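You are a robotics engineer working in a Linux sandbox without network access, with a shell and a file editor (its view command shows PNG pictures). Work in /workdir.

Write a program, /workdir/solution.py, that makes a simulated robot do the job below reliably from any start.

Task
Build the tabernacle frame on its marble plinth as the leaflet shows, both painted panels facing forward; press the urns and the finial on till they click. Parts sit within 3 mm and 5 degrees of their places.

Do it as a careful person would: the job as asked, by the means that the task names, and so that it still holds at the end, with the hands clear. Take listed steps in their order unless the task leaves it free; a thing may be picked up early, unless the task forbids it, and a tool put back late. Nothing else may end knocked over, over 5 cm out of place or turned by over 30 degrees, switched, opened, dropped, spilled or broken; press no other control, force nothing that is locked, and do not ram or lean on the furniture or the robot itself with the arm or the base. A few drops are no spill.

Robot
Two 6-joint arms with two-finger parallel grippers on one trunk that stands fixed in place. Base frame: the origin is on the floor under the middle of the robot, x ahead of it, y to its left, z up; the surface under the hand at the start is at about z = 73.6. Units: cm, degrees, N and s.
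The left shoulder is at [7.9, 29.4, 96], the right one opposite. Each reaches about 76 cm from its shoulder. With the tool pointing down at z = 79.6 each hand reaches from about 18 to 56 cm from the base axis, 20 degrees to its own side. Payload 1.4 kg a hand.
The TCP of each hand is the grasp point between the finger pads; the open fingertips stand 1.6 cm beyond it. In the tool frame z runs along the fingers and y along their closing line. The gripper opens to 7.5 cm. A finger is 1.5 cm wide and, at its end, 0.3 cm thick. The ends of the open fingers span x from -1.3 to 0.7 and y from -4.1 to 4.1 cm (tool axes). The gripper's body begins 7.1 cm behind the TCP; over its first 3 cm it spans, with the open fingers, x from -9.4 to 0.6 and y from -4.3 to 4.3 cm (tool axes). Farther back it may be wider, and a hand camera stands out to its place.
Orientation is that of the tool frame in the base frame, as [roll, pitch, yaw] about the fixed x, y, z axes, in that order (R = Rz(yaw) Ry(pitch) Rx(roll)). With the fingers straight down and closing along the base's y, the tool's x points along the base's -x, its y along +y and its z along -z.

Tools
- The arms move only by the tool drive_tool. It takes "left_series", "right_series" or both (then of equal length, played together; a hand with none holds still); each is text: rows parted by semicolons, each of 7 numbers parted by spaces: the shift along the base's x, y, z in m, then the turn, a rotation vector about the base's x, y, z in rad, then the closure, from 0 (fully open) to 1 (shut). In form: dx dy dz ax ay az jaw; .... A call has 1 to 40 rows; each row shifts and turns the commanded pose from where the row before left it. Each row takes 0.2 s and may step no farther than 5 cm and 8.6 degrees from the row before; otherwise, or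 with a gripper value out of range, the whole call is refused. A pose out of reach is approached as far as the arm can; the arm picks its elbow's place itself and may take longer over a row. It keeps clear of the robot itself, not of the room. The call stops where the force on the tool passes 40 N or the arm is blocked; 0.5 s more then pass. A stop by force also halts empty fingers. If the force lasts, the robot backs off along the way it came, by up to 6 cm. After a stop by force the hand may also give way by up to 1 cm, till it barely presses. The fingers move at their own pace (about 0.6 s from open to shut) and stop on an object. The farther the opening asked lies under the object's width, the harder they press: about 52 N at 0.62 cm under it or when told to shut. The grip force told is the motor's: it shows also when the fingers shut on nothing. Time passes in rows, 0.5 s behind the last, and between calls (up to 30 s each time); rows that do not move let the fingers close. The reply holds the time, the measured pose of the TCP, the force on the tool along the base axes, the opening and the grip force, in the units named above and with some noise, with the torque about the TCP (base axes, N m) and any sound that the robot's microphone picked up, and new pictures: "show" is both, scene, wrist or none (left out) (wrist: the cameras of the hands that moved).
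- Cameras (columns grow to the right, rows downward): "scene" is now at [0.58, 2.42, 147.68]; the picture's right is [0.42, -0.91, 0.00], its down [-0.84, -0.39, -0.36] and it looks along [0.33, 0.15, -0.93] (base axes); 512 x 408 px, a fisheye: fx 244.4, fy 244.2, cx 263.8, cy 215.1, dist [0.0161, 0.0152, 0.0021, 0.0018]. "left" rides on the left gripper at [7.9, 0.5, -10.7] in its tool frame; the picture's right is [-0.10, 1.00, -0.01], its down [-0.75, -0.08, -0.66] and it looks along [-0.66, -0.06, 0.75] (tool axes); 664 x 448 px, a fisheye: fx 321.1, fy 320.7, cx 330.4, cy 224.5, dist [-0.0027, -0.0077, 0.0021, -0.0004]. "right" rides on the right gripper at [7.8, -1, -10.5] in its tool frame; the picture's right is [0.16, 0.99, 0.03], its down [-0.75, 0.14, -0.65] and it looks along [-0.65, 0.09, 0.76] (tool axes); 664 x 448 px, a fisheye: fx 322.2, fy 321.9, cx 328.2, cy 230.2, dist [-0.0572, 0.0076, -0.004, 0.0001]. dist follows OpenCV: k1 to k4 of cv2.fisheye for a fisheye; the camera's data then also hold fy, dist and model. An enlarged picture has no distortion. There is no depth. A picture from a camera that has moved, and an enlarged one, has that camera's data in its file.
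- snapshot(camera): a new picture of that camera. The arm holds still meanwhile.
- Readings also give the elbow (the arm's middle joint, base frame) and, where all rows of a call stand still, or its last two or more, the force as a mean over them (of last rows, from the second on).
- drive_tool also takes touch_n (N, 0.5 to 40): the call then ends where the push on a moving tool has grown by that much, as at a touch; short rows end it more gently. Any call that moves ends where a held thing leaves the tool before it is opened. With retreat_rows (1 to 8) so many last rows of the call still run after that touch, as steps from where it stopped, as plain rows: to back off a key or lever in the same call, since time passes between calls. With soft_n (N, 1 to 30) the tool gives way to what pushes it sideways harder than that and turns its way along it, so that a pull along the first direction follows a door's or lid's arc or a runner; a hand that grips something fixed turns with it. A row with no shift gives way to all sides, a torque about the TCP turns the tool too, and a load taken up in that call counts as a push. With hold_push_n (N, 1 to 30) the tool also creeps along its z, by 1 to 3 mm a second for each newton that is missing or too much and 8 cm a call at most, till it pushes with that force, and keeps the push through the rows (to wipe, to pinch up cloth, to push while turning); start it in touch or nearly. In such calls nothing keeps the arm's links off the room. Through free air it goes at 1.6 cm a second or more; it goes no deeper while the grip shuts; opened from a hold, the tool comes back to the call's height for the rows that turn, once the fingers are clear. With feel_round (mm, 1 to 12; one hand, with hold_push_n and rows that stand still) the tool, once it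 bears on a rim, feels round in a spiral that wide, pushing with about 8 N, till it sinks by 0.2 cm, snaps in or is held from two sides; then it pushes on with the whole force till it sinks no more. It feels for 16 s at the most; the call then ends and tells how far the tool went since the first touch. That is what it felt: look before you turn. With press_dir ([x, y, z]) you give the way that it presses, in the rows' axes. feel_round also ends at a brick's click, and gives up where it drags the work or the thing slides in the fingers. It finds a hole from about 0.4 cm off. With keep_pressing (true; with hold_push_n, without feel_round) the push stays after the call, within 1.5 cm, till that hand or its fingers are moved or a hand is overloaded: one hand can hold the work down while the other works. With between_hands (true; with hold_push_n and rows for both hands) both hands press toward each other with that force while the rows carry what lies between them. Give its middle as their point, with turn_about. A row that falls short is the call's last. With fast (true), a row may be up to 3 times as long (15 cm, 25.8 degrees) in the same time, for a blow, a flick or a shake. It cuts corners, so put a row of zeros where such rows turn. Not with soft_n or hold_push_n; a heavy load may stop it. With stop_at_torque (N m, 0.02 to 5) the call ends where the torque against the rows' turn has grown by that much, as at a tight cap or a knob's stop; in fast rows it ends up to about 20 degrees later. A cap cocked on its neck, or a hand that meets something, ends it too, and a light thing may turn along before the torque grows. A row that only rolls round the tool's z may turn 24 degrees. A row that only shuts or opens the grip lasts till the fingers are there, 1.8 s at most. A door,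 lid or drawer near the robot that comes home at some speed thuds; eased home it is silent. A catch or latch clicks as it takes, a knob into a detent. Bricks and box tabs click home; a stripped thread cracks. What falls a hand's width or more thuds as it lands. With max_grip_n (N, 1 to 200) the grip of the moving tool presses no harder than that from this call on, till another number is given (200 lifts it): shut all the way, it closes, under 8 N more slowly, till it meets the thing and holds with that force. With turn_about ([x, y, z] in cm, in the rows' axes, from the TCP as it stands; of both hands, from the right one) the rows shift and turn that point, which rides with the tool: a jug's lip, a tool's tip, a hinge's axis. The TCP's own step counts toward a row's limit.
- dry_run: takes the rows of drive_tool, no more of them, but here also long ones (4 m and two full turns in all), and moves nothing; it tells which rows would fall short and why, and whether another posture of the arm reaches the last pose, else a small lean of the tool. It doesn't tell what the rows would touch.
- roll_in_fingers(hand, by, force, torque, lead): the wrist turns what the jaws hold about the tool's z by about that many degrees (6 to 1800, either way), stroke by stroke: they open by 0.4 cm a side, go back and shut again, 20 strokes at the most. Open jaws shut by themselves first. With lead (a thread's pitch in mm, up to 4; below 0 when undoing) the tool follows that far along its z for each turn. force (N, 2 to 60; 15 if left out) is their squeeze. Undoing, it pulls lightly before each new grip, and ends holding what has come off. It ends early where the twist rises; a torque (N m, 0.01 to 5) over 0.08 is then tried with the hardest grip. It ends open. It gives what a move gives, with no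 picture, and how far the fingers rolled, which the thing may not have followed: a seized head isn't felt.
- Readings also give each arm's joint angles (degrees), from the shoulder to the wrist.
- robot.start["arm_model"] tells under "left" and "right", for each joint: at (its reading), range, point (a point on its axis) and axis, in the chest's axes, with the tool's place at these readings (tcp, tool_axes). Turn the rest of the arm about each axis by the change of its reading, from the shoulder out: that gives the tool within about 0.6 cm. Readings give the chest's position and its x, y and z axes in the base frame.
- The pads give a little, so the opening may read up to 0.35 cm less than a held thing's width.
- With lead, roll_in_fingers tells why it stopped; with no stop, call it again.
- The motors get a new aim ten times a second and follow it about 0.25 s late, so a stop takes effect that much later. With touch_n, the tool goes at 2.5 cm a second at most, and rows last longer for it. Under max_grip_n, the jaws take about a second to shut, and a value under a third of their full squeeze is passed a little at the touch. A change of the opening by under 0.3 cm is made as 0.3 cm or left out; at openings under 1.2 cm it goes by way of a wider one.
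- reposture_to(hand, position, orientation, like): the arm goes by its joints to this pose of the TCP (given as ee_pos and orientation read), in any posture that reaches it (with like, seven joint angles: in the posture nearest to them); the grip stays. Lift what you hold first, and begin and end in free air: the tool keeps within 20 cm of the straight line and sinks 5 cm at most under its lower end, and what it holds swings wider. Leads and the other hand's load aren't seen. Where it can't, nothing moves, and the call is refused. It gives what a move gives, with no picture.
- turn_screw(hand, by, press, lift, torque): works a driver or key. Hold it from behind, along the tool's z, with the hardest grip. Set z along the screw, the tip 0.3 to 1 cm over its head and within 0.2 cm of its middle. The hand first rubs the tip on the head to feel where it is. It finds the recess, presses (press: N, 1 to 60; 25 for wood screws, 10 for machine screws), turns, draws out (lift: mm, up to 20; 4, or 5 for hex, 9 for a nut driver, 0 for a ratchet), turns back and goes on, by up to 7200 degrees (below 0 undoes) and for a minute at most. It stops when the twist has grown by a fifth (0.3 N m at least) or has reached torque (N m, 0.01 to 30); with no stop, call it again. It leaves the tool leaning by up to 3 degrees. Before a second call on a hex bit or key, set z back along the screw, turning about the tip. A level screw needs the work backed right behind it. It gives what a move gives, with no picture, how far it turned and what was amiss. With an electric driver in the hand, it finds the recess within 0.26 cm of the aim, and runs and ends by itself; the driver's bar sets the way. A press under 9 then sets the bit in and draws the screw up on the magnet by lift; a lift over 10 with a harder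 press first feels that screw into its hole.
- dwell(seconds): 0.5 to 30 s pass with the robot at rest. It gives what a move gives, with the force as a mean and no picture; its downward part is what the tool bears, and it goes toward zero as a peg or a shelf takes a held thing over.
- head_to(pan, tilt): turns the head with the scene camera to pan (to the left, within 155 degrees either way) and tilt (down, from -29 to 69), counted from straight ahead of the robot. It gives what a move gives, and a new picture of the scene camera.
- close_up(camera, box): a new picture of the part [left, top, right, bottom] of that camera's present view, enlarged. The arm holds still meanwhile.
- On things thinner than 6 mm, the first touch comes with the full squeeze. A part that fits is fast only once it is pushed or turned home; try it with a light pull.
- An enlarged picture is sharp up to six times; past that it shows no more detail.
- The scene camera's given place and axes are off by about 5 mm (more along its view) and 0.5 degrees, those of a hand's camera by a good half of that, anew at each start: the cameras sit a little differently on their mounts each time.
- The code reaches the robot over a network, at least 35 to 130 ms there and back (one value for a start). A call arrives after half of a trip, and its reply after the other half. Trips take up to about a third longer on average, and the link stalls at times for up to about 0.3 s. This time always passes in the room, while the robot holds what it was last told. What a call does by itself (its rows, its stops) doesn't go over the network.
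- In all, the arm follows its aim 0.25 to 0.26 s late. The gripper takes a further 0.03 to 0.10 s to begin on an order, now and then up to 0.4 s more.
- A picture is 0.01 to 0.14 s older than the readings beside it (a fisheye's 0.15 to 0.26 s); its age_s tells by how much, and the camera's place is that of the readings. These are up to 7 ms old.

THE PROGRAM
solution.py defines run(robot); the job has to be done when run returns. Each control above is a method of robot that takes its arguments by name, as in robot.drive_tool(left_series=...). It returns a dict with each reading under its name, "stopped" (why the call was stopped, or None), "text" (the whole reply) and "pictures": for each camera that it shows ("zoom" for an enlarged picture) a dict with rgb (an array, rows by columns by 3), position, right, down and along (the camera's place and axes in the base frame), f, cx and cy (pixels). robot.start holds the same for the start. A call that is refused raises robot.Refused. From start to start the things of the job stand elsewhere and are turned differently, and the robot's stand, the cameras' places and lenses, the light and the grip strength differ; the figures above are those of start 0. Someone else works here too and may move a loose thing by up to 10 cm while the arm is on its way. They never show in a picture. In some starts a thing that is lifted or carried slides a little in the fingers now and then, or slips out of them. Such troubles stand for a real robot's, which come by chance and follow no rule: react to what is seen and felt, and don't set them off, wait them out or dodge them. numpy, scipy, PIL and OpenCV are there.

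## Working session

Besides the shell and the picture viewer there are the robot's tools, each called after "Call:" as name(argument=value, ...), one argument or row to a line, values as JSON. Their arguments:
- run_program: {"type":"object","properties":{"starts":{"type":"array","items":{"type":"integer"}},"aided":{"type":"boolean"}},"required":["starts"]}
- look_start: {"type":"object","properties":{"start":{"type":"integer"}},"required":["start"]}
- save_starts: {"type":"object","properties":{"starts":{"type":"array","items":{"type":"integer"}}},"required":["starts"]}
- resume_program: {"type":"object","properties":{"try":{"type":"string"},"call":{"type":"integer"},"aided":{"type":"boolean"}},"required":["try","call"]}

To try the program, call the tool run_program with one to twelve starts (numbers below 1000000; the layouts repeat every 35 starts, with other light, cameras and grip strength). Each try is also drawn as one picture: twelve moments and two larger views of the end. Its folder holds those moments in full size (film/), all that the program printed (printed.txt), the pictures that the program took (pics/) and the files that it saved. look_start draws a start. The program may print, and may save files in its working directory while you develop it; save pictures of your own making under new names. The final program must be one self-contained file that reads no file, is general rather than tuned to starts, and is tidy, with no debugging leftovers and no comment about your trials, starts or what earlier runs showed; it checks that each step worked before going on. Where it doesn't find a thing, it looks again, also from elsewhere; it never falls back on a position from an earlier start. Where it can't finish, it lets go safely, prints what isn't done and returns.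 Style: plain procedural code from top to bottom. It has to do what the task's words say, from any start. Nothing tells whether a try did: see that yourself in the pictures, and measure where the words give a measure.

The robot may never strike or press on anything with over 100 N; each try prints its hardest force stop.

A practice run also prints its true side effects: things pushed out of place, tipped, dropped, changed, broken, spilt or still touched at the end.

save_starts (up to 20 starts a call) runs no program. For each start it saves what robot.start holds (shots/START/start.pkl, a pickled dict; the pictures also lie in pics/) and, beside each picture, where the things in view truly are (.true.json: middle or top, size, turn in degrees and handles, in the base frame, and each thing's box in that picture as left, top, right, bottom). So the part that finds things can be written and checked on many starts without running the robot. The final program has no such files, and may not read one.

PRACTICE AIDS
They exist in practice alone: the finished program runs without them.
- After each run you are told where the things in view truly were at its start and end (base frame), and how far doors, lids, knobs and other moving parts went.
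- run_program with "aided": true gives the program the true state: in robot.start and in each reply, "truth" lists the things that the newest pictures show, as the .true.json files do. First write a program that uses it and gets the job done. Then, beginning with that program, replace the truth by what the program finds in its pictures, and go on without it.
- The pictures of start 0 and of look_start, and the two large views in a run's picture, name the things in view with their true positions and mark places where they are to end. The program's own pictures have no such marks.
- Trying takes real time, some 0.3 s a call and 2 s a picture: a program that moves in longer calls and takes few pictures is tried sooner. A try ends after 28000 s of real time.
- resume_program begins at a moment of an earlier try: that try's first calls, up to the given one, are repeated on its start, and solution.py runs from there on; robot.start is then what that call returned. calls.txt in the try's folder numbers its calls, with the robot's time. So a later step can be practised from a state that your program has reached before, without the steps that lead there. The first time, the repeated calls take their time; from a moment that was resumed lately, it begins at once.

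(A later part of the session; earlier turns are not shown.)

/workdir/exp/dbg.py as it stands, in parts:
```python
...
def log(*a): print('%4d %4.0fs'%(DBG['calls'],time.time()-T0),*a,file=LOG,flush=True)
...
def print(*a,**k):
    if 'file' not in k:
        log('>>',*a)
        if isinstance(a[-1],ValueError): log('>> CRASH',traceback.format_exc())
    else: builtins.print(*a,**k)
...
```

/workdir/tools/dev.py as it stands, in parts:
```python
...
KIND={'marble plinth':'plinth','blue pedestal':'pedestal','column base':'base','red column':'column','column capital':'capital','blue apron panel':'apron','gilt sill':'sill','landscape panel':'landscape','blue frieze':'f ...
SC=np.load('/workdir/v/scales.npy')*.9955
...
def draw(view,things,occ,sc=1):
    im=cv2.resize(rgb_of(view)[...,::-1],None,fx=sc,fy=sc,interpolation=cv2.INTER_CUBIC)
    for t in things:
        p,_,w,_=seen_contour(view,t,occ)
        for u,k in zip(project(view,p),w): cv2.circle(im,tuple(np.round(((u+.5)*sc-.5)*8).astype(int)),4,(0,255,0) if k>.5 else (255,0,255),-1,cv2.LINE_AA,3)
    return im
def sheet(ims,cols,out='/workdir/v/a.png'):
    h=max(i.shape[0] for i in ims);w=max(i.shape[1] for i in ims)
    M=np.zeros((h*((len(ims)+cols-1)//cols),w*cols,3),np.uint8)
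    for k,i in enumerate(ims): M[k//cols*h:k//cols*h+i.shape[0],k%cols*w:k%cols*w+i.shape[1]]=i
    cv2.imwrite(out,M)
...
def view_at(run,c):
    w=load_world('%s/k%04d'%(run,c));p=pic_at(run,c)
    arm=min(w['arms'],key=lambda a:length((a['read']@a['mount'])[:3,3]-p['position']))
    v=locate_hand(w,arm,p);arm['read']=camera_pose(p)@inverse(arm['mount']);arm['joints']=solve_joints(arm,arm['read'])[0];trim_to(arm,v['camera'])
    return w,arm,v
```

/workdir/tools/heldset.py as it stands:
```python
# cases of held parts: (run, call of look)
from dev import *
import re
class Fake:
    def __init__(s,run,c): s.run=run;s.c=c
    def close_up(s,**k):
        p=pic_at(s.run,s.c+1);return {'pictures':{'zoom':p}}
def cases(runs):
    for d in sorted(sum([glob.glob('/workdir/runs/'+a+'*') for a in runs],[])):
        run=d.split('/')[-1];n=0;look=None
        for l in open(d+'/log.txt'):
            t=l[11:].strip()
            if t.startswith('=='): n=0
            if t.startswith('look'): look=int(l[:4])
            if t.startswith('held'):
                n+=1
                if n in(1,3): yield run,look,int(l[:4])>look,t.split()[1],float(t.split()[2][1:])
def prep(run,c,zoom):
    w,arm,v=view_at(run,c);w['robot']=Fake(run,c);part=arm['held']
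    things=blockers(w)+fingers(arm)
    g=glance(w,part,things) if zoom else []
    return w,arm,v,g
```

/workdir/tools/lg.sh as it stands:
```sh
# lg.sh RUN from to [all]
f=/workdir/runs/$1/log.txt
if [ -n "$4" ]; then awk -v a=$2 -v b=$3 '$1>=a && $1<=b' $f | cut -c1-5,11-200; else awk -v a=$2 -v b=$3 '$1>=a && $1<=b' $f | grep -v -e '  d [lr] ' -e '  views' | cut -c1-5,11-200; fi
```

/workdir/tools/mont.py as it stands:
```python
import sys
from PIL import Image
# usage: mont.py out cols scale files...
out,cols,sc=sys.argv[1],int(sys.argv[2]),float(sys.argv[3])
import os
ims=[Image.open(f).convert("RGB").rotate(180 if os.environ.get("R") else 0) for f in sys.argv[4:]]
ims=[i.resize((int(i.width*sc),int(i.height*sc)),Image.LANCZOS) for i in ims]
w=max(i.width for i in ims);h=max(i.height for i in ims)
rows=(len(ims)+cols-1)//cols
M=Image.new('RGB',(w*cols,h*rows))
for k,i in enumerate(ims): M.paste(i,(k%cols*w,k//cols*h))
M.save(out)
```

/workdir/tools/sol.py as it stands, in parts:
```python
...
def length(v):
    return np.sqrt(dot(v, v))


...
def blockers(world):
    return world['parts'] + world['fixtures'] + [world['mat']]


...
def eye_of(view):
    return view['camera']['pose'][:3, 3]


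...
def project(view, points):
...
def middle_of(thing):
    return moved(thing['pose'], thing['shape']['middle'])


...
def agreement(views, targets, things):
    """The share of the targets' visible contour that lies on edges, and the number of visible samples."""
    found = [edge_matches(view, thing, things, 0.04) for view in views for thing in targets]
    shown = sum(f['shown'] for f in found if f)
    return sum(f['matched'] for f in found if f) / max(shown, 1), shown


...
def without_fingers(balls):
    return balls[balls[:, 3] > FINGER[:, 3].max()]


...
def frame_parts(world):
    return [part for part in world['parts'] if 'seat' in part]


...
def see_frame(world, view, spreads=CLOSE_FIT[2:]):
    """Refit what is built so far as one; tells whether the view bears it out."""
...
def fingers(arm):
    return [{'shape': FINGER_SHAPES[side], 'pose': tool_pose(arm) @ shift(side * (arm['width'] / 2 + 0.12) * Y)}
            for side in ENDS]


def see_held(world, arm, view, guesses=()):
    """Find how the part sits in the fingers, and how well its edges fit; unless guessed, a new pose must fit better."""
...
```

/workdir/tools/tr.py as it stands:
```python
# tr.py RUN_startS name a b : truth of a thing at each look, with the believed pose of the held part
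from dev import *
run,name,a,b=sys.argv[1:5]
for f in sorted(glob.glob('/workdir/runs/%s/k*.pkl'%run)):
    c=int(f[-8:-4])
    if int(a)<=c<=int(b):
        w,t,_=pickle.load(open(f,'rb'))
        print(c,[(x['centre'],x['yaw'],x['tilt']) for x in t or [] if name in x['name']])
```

```bash
cd /workdir/tools; bash lg.sh 032_start16 262 286 | grep -v -e look -e held | cut -c1-90; bash lg.sh 032_start16 385 465 | grep -v -e look -e 'held.*\[ *-\?0\.  *-\?0\.  *-\?0\.\]' | cut -c1-84
```

```text
 278      hov [0. 0. 0.] [-0.    0.03 -0.1 ] [ 0.1 -0.1 -0.1] sight 57
 279      low -0.00 [0.06 0.01 0.07] [ 0.1 -0.2 -0.1] [-1.  1.  1.]
 280      low -0.40 [0.09 0.03 0.02] [ 0.1 -0.2 -0.1] [0. 0. 3.]
 285     seen [0.54 0.55 0.34 0.43] [-0.06 -0.06  0.73] [ 0.07  0.23 -0.01] 2
 285  >> Setback: the base does not sit right
 385     seen [0.94 0.64 0.78 0.72] [ 0.08  0.03 -0.01] [-0.29  0.25 -0.  ] 2
 385  dump column
 385  == column 7 right True w1.9 tilt 20 20
 394    held column m0.97 [ 0.04  0.1  -0.15] [ 0.45 -1.38  0.16] w 1.83
 404    held column m0.88 [-0.09 -0.    0.21] [-0.06  0.89 -0.02] w 1.83
 404      hov [ 0. -0.  0.] [-0.13  0.22 -0.19] [0.9 0.3 0.1] sight -50
 407      hov [ 0. -0.  0.] [ 0.02  0.02 -0.05] [ 0.4  0.1 -0.1] sight -50
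 408      low 0.10 [0.03 0.08 0.81] [ 0.6  0.1 -0.1] [ 1. -0.  4.]
 412      hov [-0.1   0.12  0.  ] [-0.04  0.12 -0.03] [ 0.1  0.1 -0.1] sight -50
 415      hov [-0.1   0.12  0.  ] [-0.01  0.01  0.02] [ 0.1 -0.1  0.1] sight -50
 416      low 0.10 [-0.13  0.2   0.78] [ 0.4 -0.1  0. ] [ 1. -0.  4.]
 420      hov [ 0.1  -0.12  0.  ] [-0.07  0.1  -0.14] [ 0.1  0.2 -0.2] sight -50
 423      hov [ 0.1  -0.12  0.  ] [ 0.08 -0.02  0.1 ] [ 0.1 -0.  -0.3] sight -50
 424      low 0.10 [ 0.08 -0.03  0.73] [ 0.9  0.4 -0.5] [3. 0. 5.]
 425      wig      [ 0.11 -0.03  0.73] [ 1.1  0.1 -0.3] [ 0. -0.  4.]
 429      hov [0.12 0.1  0.  ] [-0.06 -0.09 -0.04] [ 0.1 -0.1  0.1] sight -50
 432      hov [0.12 0.1  0.  ] [-0.04 -0.02 -0.12] [ 0.  -0.2  0. ] sight -50
 433      low 0.10 [0.06 0.07 0.73] [ 0.3  0.1 -0.1] [2. 0. 4.]
 434      wig      [0.03 0.16 0.73] [ 0.7 -0.1 -0.2] [-3. -1.  3.]
 438      hov [-0.12 -0.1   0.  ] [-0.05  0.05  0.06] [ 0.3  0.  -0. ] sight -50
 439      low 0.10 [-0.07  0.07  0.74] [ 0.7  0.1 -0.2] [3. 1. 4.]
 440      wig      [-0.07  0.13  0.74] [ 1.1 -0.1 -0.2] [-1. -0.  3.]
 444      hov [ 0. -0.  0.] [-0.   -0.17 -0.18] [-0.1  0.  -0.2] sight -50
 447      hov [ 0. -0.  0.] [ 0.01 -0.    0.01] [-0.2  0.  -0.2] sight -50
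 448      low 0.10 [-0.07  0.1   0.74] [ 0.4  0.5 -0.3] [3. 1. 5.]
 449      wig      [-0.08  0.15  0.73] [ 0.6  0.3 -0.3] [ 1. -1.  3.]
 453    held column m0.90 [-0.02 -0.02  0.06] [-0.46 -0.38 -0.17] w 1.83
 453      hov [-0.05  0.28  0.  ] [ 0.04 -0.08 -0.12] [-0.2 -0.5  0.2] sight -50
 454      low 0.10 [0.02 0.27 0.67] [-0.2 -0.5  0.2] [1. 0. 4.]
 455      wig      [0.02 0.35 0.67] [ 0.3 -0.4  0.1] [ 1. -0.  4.]
 459      hov [ 0.05 -0.28  0.  ] [ 0.03 -0.06 -0.02] [ 0.1 -0.  -0.3] sight -50
 460      low 0.10 [ 0.1  -0.29  0.68] [ 0.2  0.1 -0.2] [2. 0. 3.]
 461      wig      [ 0.09 -0.2   0.67] [ 0.7  0.  -0.4] [-1. -0.  3.]
 465      hov [-0.26  0.1   0.  ] [0.07 0.09 0.02] [ 0.2 -0.4  0.1] sight -50
```

```bash
cd /workdir/tools; cat replay.py | head -60; cat rp.sh
```

```text
# replay.py TAG part nparts [k=v..] : redo the looks of each recorded insertion; error = where the estimate puts the part when it was truly seated
from dev import *
import sol,re
class Fake:
    def __init__(s,run): s.run=run;s.calls={int(l.split()[0]):l.split()[3] for l in open(f'/workdir/runs/{run}/calls.txt')}
    def snapshot(s,camera): return {'pictures':{camera:pic_at(s.run,s.c)}}
    def close_up(s,camera,box):
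        if s.calls.get(s.c+1)!='close_up': raise KeyError
        return {'pictures':{'zoom':pic_at(s.run,s.c+1)}}
_g=sol.glance
def g(*a):
    try: return _g(*a)
    except KeyError: return []
sol.glance=g
vec=lambda t:[np.array(x.split(),float) for x in re.findall(r'\[([^\]]*)\]',t)]
def cases(pats):
    for d in sorted(sum([glob.glob('/workdir/runs/'+p+'_start*') for p in pats],[])):
        cur=None
        for l in open(d+'/log.txt'):
            t=l[11:].strip()
            if t.startswith('=='): cur=dict(run=d.split('/')[-1],kind=t.split()[1],looks=[],low=None)
            elif not cur: continue
            elif t.startswith('look'): c=int(l[:4])
            elif t.startswith('held'): cur['looks'].append(c)
            elif t.startswith('hov'): v=vec(t);cur['hov']=v[0]+v[1]
            elif t.startswith(('low','wig')): cur['low']=vec(t)[0];yield from [dict(cur,looks=list(cur['looks']))]*((cur['run'],int(l[:4])) in(('031_start42',289),('031_start42',297),('031_start42',336)))
            elif t.startswith('>>'): cur=None
            elif t.startswith('seen') and cur['low'] is not None: yield cur;cur=None
if __name__=='__main__':
  tag,i,n=sys.argv[1],int(sys.argv[2]),int(sys.argv[3])
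  for kv in sys.argv[4:]: k,v=kv.split('=');setattr(sol,k,eval(v))
  out=[]
  for cs in list(cases(['029','031']))[i::n]:
    looks=cs['looks'] if len(cs['looks'])<=4 else cs['looks'][-3:]
    w=load_world('%s/k%04d'%(cs['run'],looks[0]));w['robot']=r=Fake(cs['run']);arm=[a for a in w['arms'] if a['held']][0];p=arm['held']
    for c in looks:
        r.c=c;v=sol.look(w,arm);first=c==cs['looks'][0];m=sol.see_held(w,arm,v,*([-.05] if first else []))
        if not first: sol.see_frame(w,v)
    seat=min((s for s in open_seats(w) if s[0]==p['kind']),key=lambda s:length((seat_pose(w,s)-p['pose'])[:3,3]))
    sl=SLIDE.get(p['kind'],0);rel=(p['pose']-seat_pose(w,seat))[:3,3]-sl*Z
    out.append((cs['run'],looks[-1],p['kind'],cs['low'],cs['low']+rel-cs['hov']-(seat[3]*w['scale']-sl+.45)*Z,m))
  pickle.dump(out,open(f'/tmp/rp_{tag}_{i}.pkl','wb'))
cd /workdir/tools; export OMP_NUM_THREADS=1 OPENBLAS_NUM_THREADS=1; t=$1; shift; python replay.py $t 0 2 "$@" & sleep 4; python replay.py $t 1 2 "$@"; wait
python - <<F
import pickle,numpy as np
np.set_printoptions(precision=3,suppress=True)
o=sum([pickle.load(open(f'/tmp/rp_${t}_{i}.pkl','rb')) for i in(0,1)],[])
for n,k in(('logged',3),('$t',4)):
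    e=np.array([r[k] for r in o]);z=np.array([r[k][2] for r in o if r[2] not in('capital','urn','finial')]);l=np.hypot(*(e[:,:2]-np.median(e[:,:2],0)).T)
    print(n,len(o),'med',np.median(e[:,:2],0),'lat',np.percentile(l,[50,80,95,100]),'z',np.percentile(z,[0,5,20,50,80,95,100]))
for r in o:
    if np.hypot(*r[4][:2])>.3 or abs(r[4][2]-.12*(r[2] in('urn','finial')))>.22 and r[2]!='capital': print('  ',r[0],r[1],r[2],r[3],r[4].round(2))
print('m',np.percentile([r[5] for r in o],[0,5,20,50]))
F
```

```bash
cd /workdir/runs/032_start16; ls o040* o028* o07[3-5]*| tr '\n' ' ';  python ../../tools/mont.py ../../v/a.png 2 1 o0407_column.jpg o0285_after.jpg o0739_urn.jpg ../032_start47/o0420_capital.jpg 2>&1 | tail -1; ls ../032_start47/o04[0-4]* | cut -c16- | tr '\n' ' '
```

```text
o0285_after.jpg o0285_after_s.jpg o0401_column.jpg o0401_column_s.jpg o0404_column.jpg o0404_column_s.jpg o0407_column.jpg o0407_column_s.jpg o0731_urn.jpg o0733_urn.jpg o0735_urn.jpg o0739_urn.jpg o0741_urn.jpg o0743_urn.jpg o0747_urn.jpg o0749_urn.jpg o0751_urn.jpg o0755_urn.jpg o0757_urn.jpg o0759_urn.jpg FileNotFoundError: [Errno 2] No such file or directory: '../032_start47/o0420_capital.jpg'
o0401_capital.jpg o0403_capital.jpg o0407_capital.jpg o0409_capital.jpg o0411_capital.jpg o0413_capital.jpg o0417_capital.jpg o0421_capital.jpg o0423_capital.jpg o0425_capital.jpg o0429_capital.jpg o0431_capital.jpg o0435_capital.jpg o0439_capital.jpg o0441_capital.jpg o0445_capital.jpg o0447_capital.jpg o0449_capital.jpg 
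```

```bash
cd /workdir/runs/032_start16; python ../../tools/mont.py ../../v/a.png 2 1 o0407_column.jpg o0285_after.jpg o0739_urn.jpg ../032_start47/o0421_capital.jpg 2>&1 | tail -1; cd ../../tools; python tr.py 032_start16 col 403 403;python tr.py 032_start16 col 406 406; python tr.py 032_start16 urn 735 735;python tr.py 032_start16 frieze 735 735; bash lg.sh 032_start16 729 800 | grep -e low -e wig | cut -c1-84;  bash lg.sh 032_start47 399 455 | grep -e low -e wig | cut -c1-84
```

```text
403 [([39.6, 11.2, 82.6], -165.0, 0), ([37.2, -3.5, 90.0], 43.0, 1), ([48.3, -10.3, 76.0], 153.0, 0), ([37.6, -3.6, 82.6], -59.0, 0), ([39.6, 11.2, 88.8], -167.0, 0), ([23.1, 49.3, 76.0], -90.0, 0)]
406 [([39.6, 11.2, 82.6], -165.0, 0), ([37.3, -3.6, 90.2], 43.0, 1), ([48.3, -10.3, 76.0], 153.0, 0), ([37.6, -3.6, 82.6], -59.0, 0), ([39.6, 11.2, 88.8], -167.0, 0), ([23.1, 49.3, 76.0], -90.0, 0)]
735 [([39.3, 12.0, 99.9], 158.0, 0)]
735 [([38.6, 3.7, 95.7], 83.0, 0)]
 736      low 0.10 [0.19 0.21 0.87] [ 1.  -1.1 -0. ] [1. 4. 3.]
 744      low 0.10 [0.06 0.18 0.91] [ 0.9 -0.7 -0.4] [1. 4. 2.]
 752      low 0.10 [ 0.51 -0.01  0.96] [ 1.  -1.2 -0.2] [2. 5. 3.]
 760      low 0.10 [0.2  0.21 1.  ] [ 1.  -0.7 -0.4] [0. 3. 2.]
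 766      low 0.10 [ 0.18 -0.02  0.93] [ 1.  -0.8 -0.1] [0. 3. 3.]
 774      low 0.10 [0.3  0.05 0.96] [ 0.7 -0.9 -0.5] [1. 6. 3.]
 780      low 0.10 [0.06 0.16 0.93] [ 1.  -0.9 -0.8] [1. 6. 2.]
 786      low 0.10 [ 0.49 -0.12  0.93] [ 1.3 -1.4 -0.4] [1. 6. 3.]
 790      low 0.10 [-0.04 -0.02  0.97] [ 1.  -0.9 -0.4] [1. 5. 3.]
 794      low 0.10 [0.54 0.24 0.94] [ 0.8 -1.3 -0.5] [1. 5. 3.]
 404      low 0.42 [0.35 0.29 1.11] [ 0.9 -1.3  0.1] [2. 2. 3.]
 414      low 0.42 [0.52 0.06 1.15] [ 0.8 -1.4  0. ] [4. 2. 3.]
 418      low 0.42 [0.45 0.41 1.12] [ 1.1 -1.4  0.1] [5. 3. 4.]
 426      low 0.42 [0.14 0.21 1.13] [ 0.5 -1.   0. ] [1. 1. 2.]
 432      low 0.42 [0.68 0.26 1.13] [ 1.1 -1.7 -0. ] [4. 2. 4.]
 436      low 0.42 [0.51 0.28 1.11] [ 1.1 -1.4  0.2] [4. 3. 4.]
 442      low 0.42 [0.2  0.09 1.14] [ 0.9 -1.5 -0.1] [2. 1. 3.]
 452      low 0.42 [0.11 0.13 0.18] [-0.2  0.1 -0.1] [3. 2. 1.]
 453      low 0.00 [ 0.01  0.08 -0.23] [-0.3  0.2 -0. ] [ 1.  1. -0.]
```

View /workdir/v/a.png

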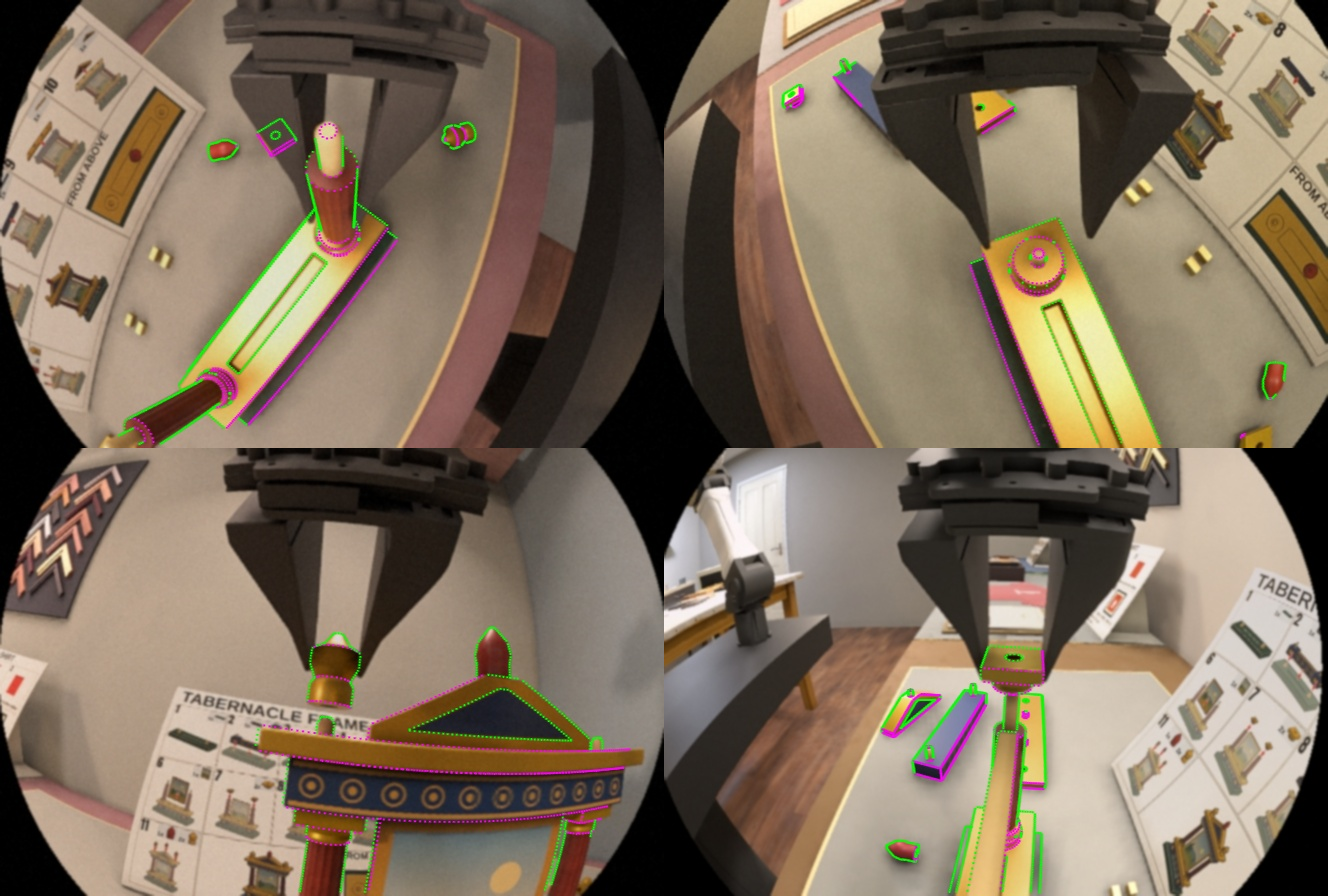

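```bash
cd /workdir/tools; cat > zoomfit.py <<'EOF'
from heldset import *
ims=[]
for a in sys.argv[1:]:
    run,c=a.split(':');c=int(c)
    w,arm,v=view_at(run,c);w['robot']=Fake(run,c);p=arm['held']
    calls={int(l.split()[0]):l.split()[3] for l in open(f'/workdir/runs/{run}/calls.txt')}
    g0=sol.glance
    if calls[c+1]!='close_up': sol.glance=lambda *a:[]
    m=see_held(w,arm,v);see_frame(w,v);sol.glance=g0
    T=pickle.load(open('/workdir/runs/%s/k%04d.pkl'%(run,c),'rb'))[1]
    print(run,c,'scale',w['scale'],SC[int(run.split('start')[1])%35],'m',m,agreement([v],frame_parts(w),blockers(w)),'eye',eye_of(v))
    for t in T:
        k=KIND.get(t['name']);ps=[q for q in w['parts'] if q['kind']==k]
        if ps:
            q=min(ps,key=lambda q:length(middle_of(q)-t['centre']))
            if 'seat' in q or q is p: print('   ',k,t['centre'],middle_of(q)-t['centre'])
    u=project(v,p['pose'][:3,3]).astype(int);S=4
    ims.append(draw(dict(v,balls=without_fingers(v['balls'])),w['parts'],blockers(w)+fingers(arm),S)[max(S*u[1]-300,0):S*u[1]+400,S*u[0]-350:S*u[0]+300][::-1,::-1])
sheet(ims,2)
EOF
python zoomfit.py 032_start16:406 032_start16:735
```

```text
032_start16 406 scale 0.9972156392210321 0.9955 m 0.9066546221017766 (np.float64(0.8076770446264295), np.float64(554.38)) eye [ 35.07   0.14 103.06]
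    plinth [38.6, 3.8, 76.8] [ 0.11  0.05 -0.53]
    pedestal [37.6, -3.6, 79.7] [-0.01  0.06 -0.52]
    base [39.6, 11.2, 82.6] [ 0.23  0.05 -0.49]
    column [37.3, -3.6, 90.2] [ 0.32  0.04 -0.61]
    pedestal [39.6, 11.2, 79.7] [ 0.23  0.05 -0.52]
    base [37.6, -3.6, 82.6] [-0.01  0.06 -0.49]
    column [39.6, 11.2, 88.8] [ 0.23  0.05 -0.51]
    apron [38.6, 3.7, 78.3] [ 0.11  0.15 -0.45]
    sill [38.6, 3.8, 80.8] [ 0.11  0.05 -0.54]
032_start16 735 scale 0.9972156392210321 0.9955 m 0.861920570515185 (np.float64(0.9251709266856), np.float64(475.35)) eye [25.46 13.04 95.79]
    plinth [38.6, 3.8, 76.8] [ 0.22  0.11 -0.54]
    pedestal [37.6, -3.6, 79.7] [ 0.31  0.09 -0.52]
    base [39.6, 11.2, 82.6] [ 0.13  0.13 -0.49]
    column [37.6, -3.6, 88.7] [ 0.32  0.09 -0.41]
    capital [37.6, -3.6, 92.9] [ 0.32  0.09 -0.48]
    pedestal [39.6, 11.2, 79.7] [ 0.13  0.13 -0.52]
    base [37.6, -3.6, 82.6] [ 0.31  0.09 -0.49]
    column [39.6, 11.2, 88.7] [ 0.14  0.13 -0.41]
    capital [39.6, 11.2, 92.9] [ 0.14  0.13 -0.48]
    apron [38.6, 3.7, 78.3] [ 0.22  0.21 -0.45]
    sill [38.6, 3.8, 80.7] [ 0.22  0.11 -0.44]
    landscape [38.6, 3.8, 87.1] [ 0.23  0.11 -0.5 ]
    frieze [38.6, 3.7, 95.7] [ 0.23  0.21 -0.41]
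    cornice [38.6, 3.7, 96.7] [ 0.24  0.21 -0.38]
    pediment [38.7, 3.7, 99.1] [ 0.14  0.21 -0.43]
    urn [39.3, 12.0, 99.9] [ 0.47  0.18 -0.41]
```

View /workdir/v/a.png

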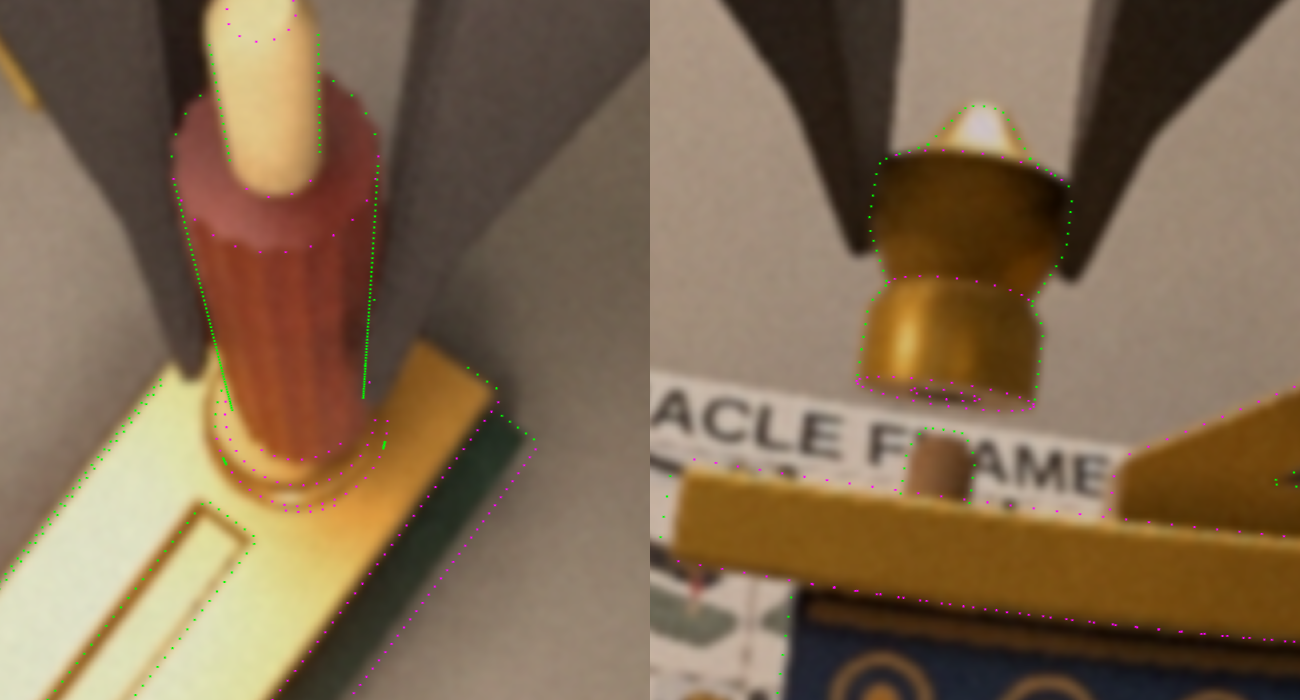

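```bash
cd /workdir/tools; cat > seatstat.py <<'EOF'
import glob,re,sys,numpy as np
np.set_printoptions(precision=2,suppress=True,linewidth=200)
vec=lambda t:[np.array(x.split(),float) for x in re.findall(r'\[([^\]]*)\]',t)]
R=[]
for d in sorted(sum([glob.glob('/workdir/runs/%s_start*'%a) for a in sys.argv[1:]],[])):
    cur=None
    for l in open(d+'/log.txt'):
        t=l[11:].strip()
        if t.startswith('=='): cur=dict(run=d.split('/')[-1],kind=t.split()[1],tries=[],low=None,c=l[:4],tilt=t.split()[-1])
        elif not cur: continue
        elif t.startswith('views'): cur['views']=t.count('array(')
        elif t.startswith('hov'): v=vec(t);cur['hov']=v[0]+v[1];cur['sight']=np.radians(float(t.split()[-1]));cur['new']=True
        elif t.startswith(('low','wig')):
            cur['low']=vec(t)[0]
            if cur['new']: cur['tries'].append((cur['hov'],cur['low']));cur['new']=False
        elif t.startswith('>>'): cur=None
        elif t.startswith('seen') and cur['low'] is not None: R.append(cur);cur=None
def sc(r,v): c,s=np.cos(r['sight']),np.sin(r['sight']);return np.array([c*v[0]+s*v[1],-s*v[0]+c*v[1]])
for nv in (1,2):
    e=np.array([sc(r,r['low']) for r in R if r['views']==nv]);print(nv,len(e),'mean',e.mean(0),'sd',e.std(0),'tries',np.bincount([len(r['tries']) for r in R if r['views']==nv]))
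for k in dict.fromkeys(r['kind'] for r in R):
    rs=[r for r in R if r['kind']==k];e=np.array([sc(r,r['low']) for r in rs]);print('%10s'%k,len(e),'mean',e.mean(0),'sd',e.std(0),'tries',np.bincount([len(r['tries']) for r in rs])[1:])
for r in R:
    if len(r['tries'])>3: print(r['run'],r['c'],r['kind'],r['views'],r['tilt'],'end',sc(r,r['low']),'hovs',*[sc(r,h) for h,_ in r['tries']])
EOF
python seatstat.py 032
```

```text
1 36 mean [0.09 0.02] sd [0.12 0.08] tries [ 0 29  1  3  1  0  1  0  1]
2 74 mean [0.03 0.02] sd [0.09 0.07] tries [ 0 63  5  2  3  0  0  0  0  0  1]
     apron 8 mean [0.04 0.01] sd [0.03 0.03] tries [8]
  pedestal 16 mean [0.02 0.04] sd [0.07 0.1 ] tries [8 4 0 3 0 1]
      sill 7 mean [0.02 0.06] sd [0.06 0.09] tries [7]
      base 15 mean [0.03 0.01] sd [0.05 0.05] tries [15]
    column 14 mean [0.02 0.02] sd [0.09 0.07] tries [13  0  0  0  0  0  0  0  0  1]
 landscape 6 mean [ 0.07 -0.02] sd [0.07 0.07] tries [3 0 2 1]
   capital 12 mean [0.02 0.01] sd [0.07 0.05] tries [9 0 2 0 0 0 0 1]
    frieze 6 mean [ 0.01 -0.01] sd [0.06 0.05] tries [6]
   cornice 6 mean [-0.02  0.03] sd [0.09 0.06] tries [5 1]
  pediment 5 mean [0.11 0.03] sd [0.15 0.04] tries [4 1]
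    finial 5 mean [ 0.19 -0.  ] sd [0.09 0.08] tries [5]
       urn 10 mean [ 0.18 -0.  ] sd [0.12 0.11] tries [9 0 1]
032_start15  341 landscape 2 10 end [0.05 0.14] hovs [0.03 0.02] [-0.14 -0.16] [ 0.19 -0.04] [-0.01  0.1 ]
032_start16  135 pedestal 1 20 end [ 0.1  -0.02] hovs [ 0.01 -0.08] [-0.11  0.03] [0.11 0.01] [0.07 0.1 ] [-0.04 -0.15] [-0.03 -0.08]
032_start16  385 column 2 20 end [0.24 0.16] hovs [-0.    0.03] [-0.17 -0.  ] [0.22 0.05] [-0.01  0.11] [-0.07 -0.16] [0.01 0.01] [-0.16  0.12] [ 0.31 -0.16] [-0.22 -0.15] [0.18 0.07]
032_start19   98 pedestal 2 0 end [0.08 0.05] hovs [ 0.07 -0.01] [-0.14  0.01] [0.19 0.03] [-0.03  0.21]
032_start44   84 pedestal 2 20 end [0.12 0.06] hovs [-0.03  0.06] [-0.1   0.03] [0.17 0.11] [0.   0.17]
032_start47   86 pedestal 1 10 end [0.16 0.08] hovs [-0.06  0.05] [-0.14  0.05] [0.11 0.05] [-0.09  0.3 ]
032_start47  385 capital 1 30 end [0.08 0.01] hovs [-0.03  0.06] [-0.18  0.06] [0.08 0.06] [-0.02  0.19] [-0.08 -0.15] [-0.05 -0.  ] [-0.24  0.14] [ 0.24 -0.03]
```

```bash
cd /workdir/tools; cat > t.py <<'EOF'
import sys;sys.argv=['','032']
import io,contextlib
with contextlib.redirect_stdout(io.StringIO()): from seatstat import *
for r in R:
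    if r['kind']=='pedestal' and len(r['tries'])>1 and r['run'][-2:] not in('16','17') or r['kind']=='landscape' and len(r['tries'])>1:
        print(r['run'],r['c'],r['kind'],'sight %.0f'%np.degrees(r['sight']),'end',r['low'])
        for h,l in r['tries']: print('     ',h[:2],l)
EOF
python t.py; bash lg.sh 032_start19 112 128 all | grep -v -e look -e views -e held
```

```text
032_start15  108 pedestal sight -33 end [0.01 0.04 0.03]
      [ 0.01 -0.09] [ 0.14 -0.12  1.13]
      [-0.04  0.08] [0.02 0.06 0.31]
032_start15  142 pedestal sight -33 end [ 0.05  0.05 -0.04]
      [ 0.05 -0.01] [ 0.33 -0.09  1.09]
      [-0.11  0.01] [0.04 0.04 0.61]
032_start15  341 landscape sight -33 end [ 0.12  0.09 -0.04]
      [ 0.04 -0.  ] [ 0.26 -0.1   0.65]
      [-0.2  -0.06] [-0.2  -0.04  0.67]
      [ 0.14 -0.14] [ 0.21 -0.13  0.71]
      [0.05 0.09] [0.12 0.08 0.05]
032_start18  136 pedestal sight 102 end [ 0.02 -0.09 -0.01]
      [-0.03  0.09] [0.01 0.12 1.11]
      [ 0.03 -0.17] [ 0.04 -0.17  0.43]
032_start18  333 landscape sight 101 end [ 0.06  0.1  -0.01]
      [-0.04  0.  ] [ 0.01 -0.06  0.74]
      [ 0.04 -0.1 ] [ 0.05 -0.17  0.78]
      [-0.01  0.09] [0.04 0.12 0.29]
032_start19   98 pedestal sight 103 end [-0.07  0.07  0.01]
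      [-0.01  0.07] [0.16 0.15 1.05]
      [ 0.02 -0.14] [ 0.17 -0.12  1.06]
      [-0.07  0.18] [0.06 0.36 1.07]
      [-0.2  -0.08] [0.01 0.08 0.82]
032_start19  339 landscape sight 102 end [ 0.03  0.17 -0.05]
      [ 0.02 -0.05] [ 0.04 -0.03  0.68]
      [ 0.03 -0.32] [ 0.15 -0.23  0.66]
      [0.05 0.19] [0.06 0.16 0.04]
032_start44   84 pedestal sight 8 end [ 0.11  0.08 -0.03]
      [-0.04  0.05] [ 0.17 -0.05  1.  ]
      [-0.1   0.02] [-0.03 -0.09  0.97]
      [0.15 0.13] [0.26 0.06 1.05]
      [-0.02  0.17] [0.09 0.07 0.9 ]
032_start47   86 pedestal sight 79 end [-0.05  0.17  0.19]
      [-0.06 -0.05] [-0.08 -0.1   1.09]
      [-0.08 -0.13] [-0.02 -0.11  1.08]
      [-0.03  0.12] [0.25 0.29 1.08]
      [-0.31 -0.03] [-0.02  0.16  0.9 ]
 113        d r F 13 [-0.12 -0.07 -2.1 ] miss [-0.41  0.02 -0.55] 0.9 [ 0.  4. -0.] [ 66.  64.  46.  66.  88. -27.] 
 116        d r F 13 [ 0.66 -0.55  0.11] miss [ 0.05 -0.11  0.07] 0.3 [2. 6. 0.] [ 65.  62.  50.  64.  88. -27.] 
 118      hov [-0.  0.  0.] [ 0.03 -0.1   0.07] [ 0.1  0.1 -0.4] sight 103
 119        d r F 13 [-0.08  0.03 -0.06] miss [0.03 0.19 0.02] 0.2 [ 1.  3. -0.] [ 66.  63.  49.  64.  88. -27.] 
 121      hov [-0.  0.  0.] [-0.01  0.07  0.02] [-0.   0.1  0.1] sight 103
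 122        d r T 8 [-0.03 -0.01 -1.27] miss [0.17 0.05 0.75] 0.6 [3. 7. 3.] [ 66.  62.  50.  62.  88. -27.] 
 122      low 0.31 [0.16 0.15 1.05] [ 0.5 -0.2  0.2] [3. 7. 3.]
 123        d r T 7 [ 0.02 -0.09  1.25] miss [ 0.13  0.01 -0.14] 0.3 [ 1.  1. -1.] [ 66.  62.  50.  63.  88. -27.] 
 124        d r F 13 [ 0.04 -0.15 -0.  ] miss [-0.02  0.03  0.05] 0.2 [ 2.  3. -0.] [ 66.  62.  50.  64.  88. -27.] 
 126      hov [ 0.03 -0.15  0.  ] [-0.01  0.01  0.06] [-0.1  0.  -0.1] sight 103
 127        d r T 8 [-0.01  0.02 -1.33] miss [ 0.15 -0.01  0.76] 0.5 [2. 6. 3.] [ 65.  62.  52.  62.  88. -27.] 
 127      low 0.31 [ 0.17 -0.12  1.06] [ 0.4 -0.2 -0.1] [2. 6. 3.]
 128        d r T 7 [ 0.02 -0.03  1.25] miss [ 0.21  0.04 -0.1 ] 0.5 [ 0.  1. -0.] [ 65.  62.  51.  63.  88. -27.] 
```

```bash
cd /workdir/tools; bash lg.sh 032_start19 498 504 all | cut -c1-130; bash lg.sh 032_start15 53 56 all| cut -c1-130;  python tr.py 032_start19 cornice 495 520;python tr.py 032_start15 apron 50 85; grep -h "held" ../runs/03[12]_start*/log.txt | awk '{gsub(/[\[\]]/," ");if (($6>0.3||$6<-0.3||$8>.3||$8<-.3)) print}' | cut -c1-90
```

```text
 498    look left [  4.  41.  98.  40. 109.  83.] m0.98 d0.14 a0.09
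 499        d l F 4 [-0.08  0.01 -0.57] miss [0.01 0.03 0.06] 0.2 [-0. -1.  1.] [  4.  42.  99.  39. 109.  82.] 
 500        d l F 3 [0. 0. 0.] miss [-0.01  0.   -0.09] 0.1 [-2. -0.  1.] [  4.  42.  99.  38. 109.  82.] 
 501        d l F 7 [0.   0.01 3.52] miss [-0.27  0.05 -0.78] 1.0 [ 1. -1. -2.] [  4.  39.  97.  44. 109.  82.] 
 502     ! stopped in row 4 (left hand): the held thing left the tool; the commanded pose is now the measured one ['stopped in row
 502        d l F 4 [ 0.27 -0.05  0.78] miss [ 0.11 -0.04  0.22] 0.3 [ 0. -0. -2.] [  4.  37.  97.  45. 109.  82.] 
 502  >> Setback: the left arm was stopped in row 4 (left hand): the held thing left the tool; the commanded pose is now the measu
 503        d l F 4 [-0. -0.  0.] miss [ 0.   -0.05  0.01] 0.1 [-0.  0. -0.] [  4.  37.  97.  44. 109.  82.] 
 504        d l F 4 [0. 0. 0.] miss [ 0. -0.  0.] 0.0 [ 0.  0. -0.] [  4.  37.  97.  44. 109.  82.] 
  53        d l F 3 [0. 0. 0.] miss [-0.34  0.16 -0.22] 0.9 [-2.  0. -0.] [ 17.  68.  49.  43.  95. 103.] 
  54     ! stopped in row 7 (left hand): the held thing left the tool; the commanded pose is now the measured one ['stopped in row
  54        d l F 7 [-0.   -0.01  3.5 ] miss [ 0.08  0.1  -0.29] 0.4 [ 3. -1. -2.] [ 17.  66.  46.  49.  95. 104.] 
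  54  >> Setback: the left arm was stopped in row 7 (left hand): the held thing left the tool; the commanded pose is now the measu
  55        d l F 4 [-0. -0. -0.] miss [0.02 0.02 0.02] 0.1 [-0.  0.  0.] [ 17.  66.  45.  49.  95. 104.] 
  56        d l F 4 [0. 0. 0.] miss [-0. -0.  0.] 0.0 [ 1. -0.  0.] [ 17.  66.  45.  49.  95. 104.] 
495 [([45.9, 28.8, 75.1], 80.0, 0)]
498 [([45.9, 28.8, 75.1], 80.0, 0)]
518 [([45.9, 28.8, 75.1], 81.0, 0)]
520 [([45.9, 28.8, 75.1], 81.0, 0)]
70 [([63.3, 9.9, 77.0], 91.0, 8)]
73 [([63.3, 9.9, 77.0], 91.0, 8)]
76 [([63.3, 9.9, 77.0], 91.0, 8)]
82 [([63.3, 10.3, 79.3], 87.0, 24)]
85 [([43.1, 15.0, 81.9], -31.0, 2)]
 135  284s   held sill m0.76   0.22  0.01 -0.31    0.18  1.59 -0.03  w 4.98
 327  570s   held landscape m0.99   0.35  0.13 -0.21   -0.07  0.71  0.11  w 0.89
 504  914s   held frieze m0.81   0.27  0.08 -0.56   -0.51  0.05 -0.16  w 3.67
 507  921s   held frieze m0.77  -0.25  0.01  0.35    0.62 -0.09 -0.08  w 3.67
 510  930s   held frieze m0.73   0.27 -0.09 -0.37   -0.92  0.27 -0.03  w 3.67
 513  939s   held frieze m0.85  -0.23  0.06  0.36    0.53 -0.14 -0.03  w 3.67
 610 1128s   held finial m0.69   0.7   0.03 -0.61    -0.   -10.33  -0.02  w 1.82
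 647 1174s   held finial m0.80   0.15 -0.04  0.96    0.15 -3.6  -0.    w 1.82
 650 1185s   held finial m0.66   0.64  0.03 -0.67    -0.19 -13.65  -0.13  w 1.82
 339  623s   held capital m0.88  0.16 0.02 0.34   -0.01 -0.36  0.06  w 2.86
 415  725s   held frieze m0.92   0.07 -0.03  0.49    0.37 -1.14 -0.08  w 3.68
  55  157s   held apron m1.00  -0.14  0.08 -0.31   -0.09 -0.16  0.28  w 0.68
 126  277s   held pedestal m0.81  0.1  0.01 0.34   -0.1  -1.69  0.07  w 3.53
 146  291s   held pedestal m0.91  -0.09  0.01  0.51    0.22 -1.93  0.17  w 3.55
 640 1193s   held pediment m0.77   0.05 -0.01  0.38   -0.12 -2.72  0.24  w 2.2
 784 1651s   held urn m0.82   0.16 -0.06 -0.33    0.16  1.85 -0.28  w 2.12
 143  282s   held pedestal m0.85  0.16 0.06 0.52   -0.28 -2.06 -0.26  w 3.6
 368  643s   held landscape m0.93  0.99 0.03 0.35   -0.24 -6.59 -0.5   w 0.9
 515  892s   held cornice m0.89   0.32 -0.03 -0.15   -0.28 -0.42  0.09  w 5.32
 535  970s   held cornice m0.95   0.19  0.05 -0.31   -0.08  0.61  0.59  w 5.32
 561 1041s   held cornice m0.94   0.17  0.05 -0.31   -0.42  0.58  0.71  w 5.32
 596 1122s   held cornice m0.83   0.26  0.1  -0.31    1.37  0.07 -1.67  w 5.34
 733 1497s   held pediment m0.80   0.05 -0.26  0.89    0.49 -0.13  0.2   w 2.24
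 736 1509s   held pediment m0.87  -0.07  0.27 -0.81    0.14 -0.16 -0.3   w 2.24
  52  150s   held apron m0.99  -0.32 -0.05 -0.25   0.31 1.34 0.38  w 0.67
  54  144s    ! stopped in row 7 (left hand): the held thing left the tool; the commanded 
  54  144s >> Setback: the left arm was stopped in row 7 (left hand): the held thing left 
  83  177s   held apron m0.92  -0.86 -0.01 -0.35    0.13 20.9   0.39  w 0.68
 568 1062s   held finial m0.95  -0.33  0.06 -0.22   -0.02 -1.45 -0.25  w 2.77
 673 1333s   held urn m0.29  -0.51  0.06  0.66   -0.06  1.11 -0.35  w 2.18
 234  405s   held sill m1.02  -0.37  0.    0.27   -0.   -0.16  0.04  w 5.07
 307  504s   held base m0.87  -0.32  0.01  0.43   -0.13 -0.23  0.02  w 2.69
 160  312s   held pedestal m0.65  -0.67 -0.07 -0.56     0.05 -12.57   0.02  w 0.64
 173  340s   held pedestal m0.61  -0.76  0.04 -0.08   -0.12 -1.57 -0.27  w 0.64
 502  938s    ! stopped in row 4 (left hand): the held thing left the tool; the commanded 
 502  938s >> Setback: the left arm was stopped in row 4 (left hand): the held thing left 
```

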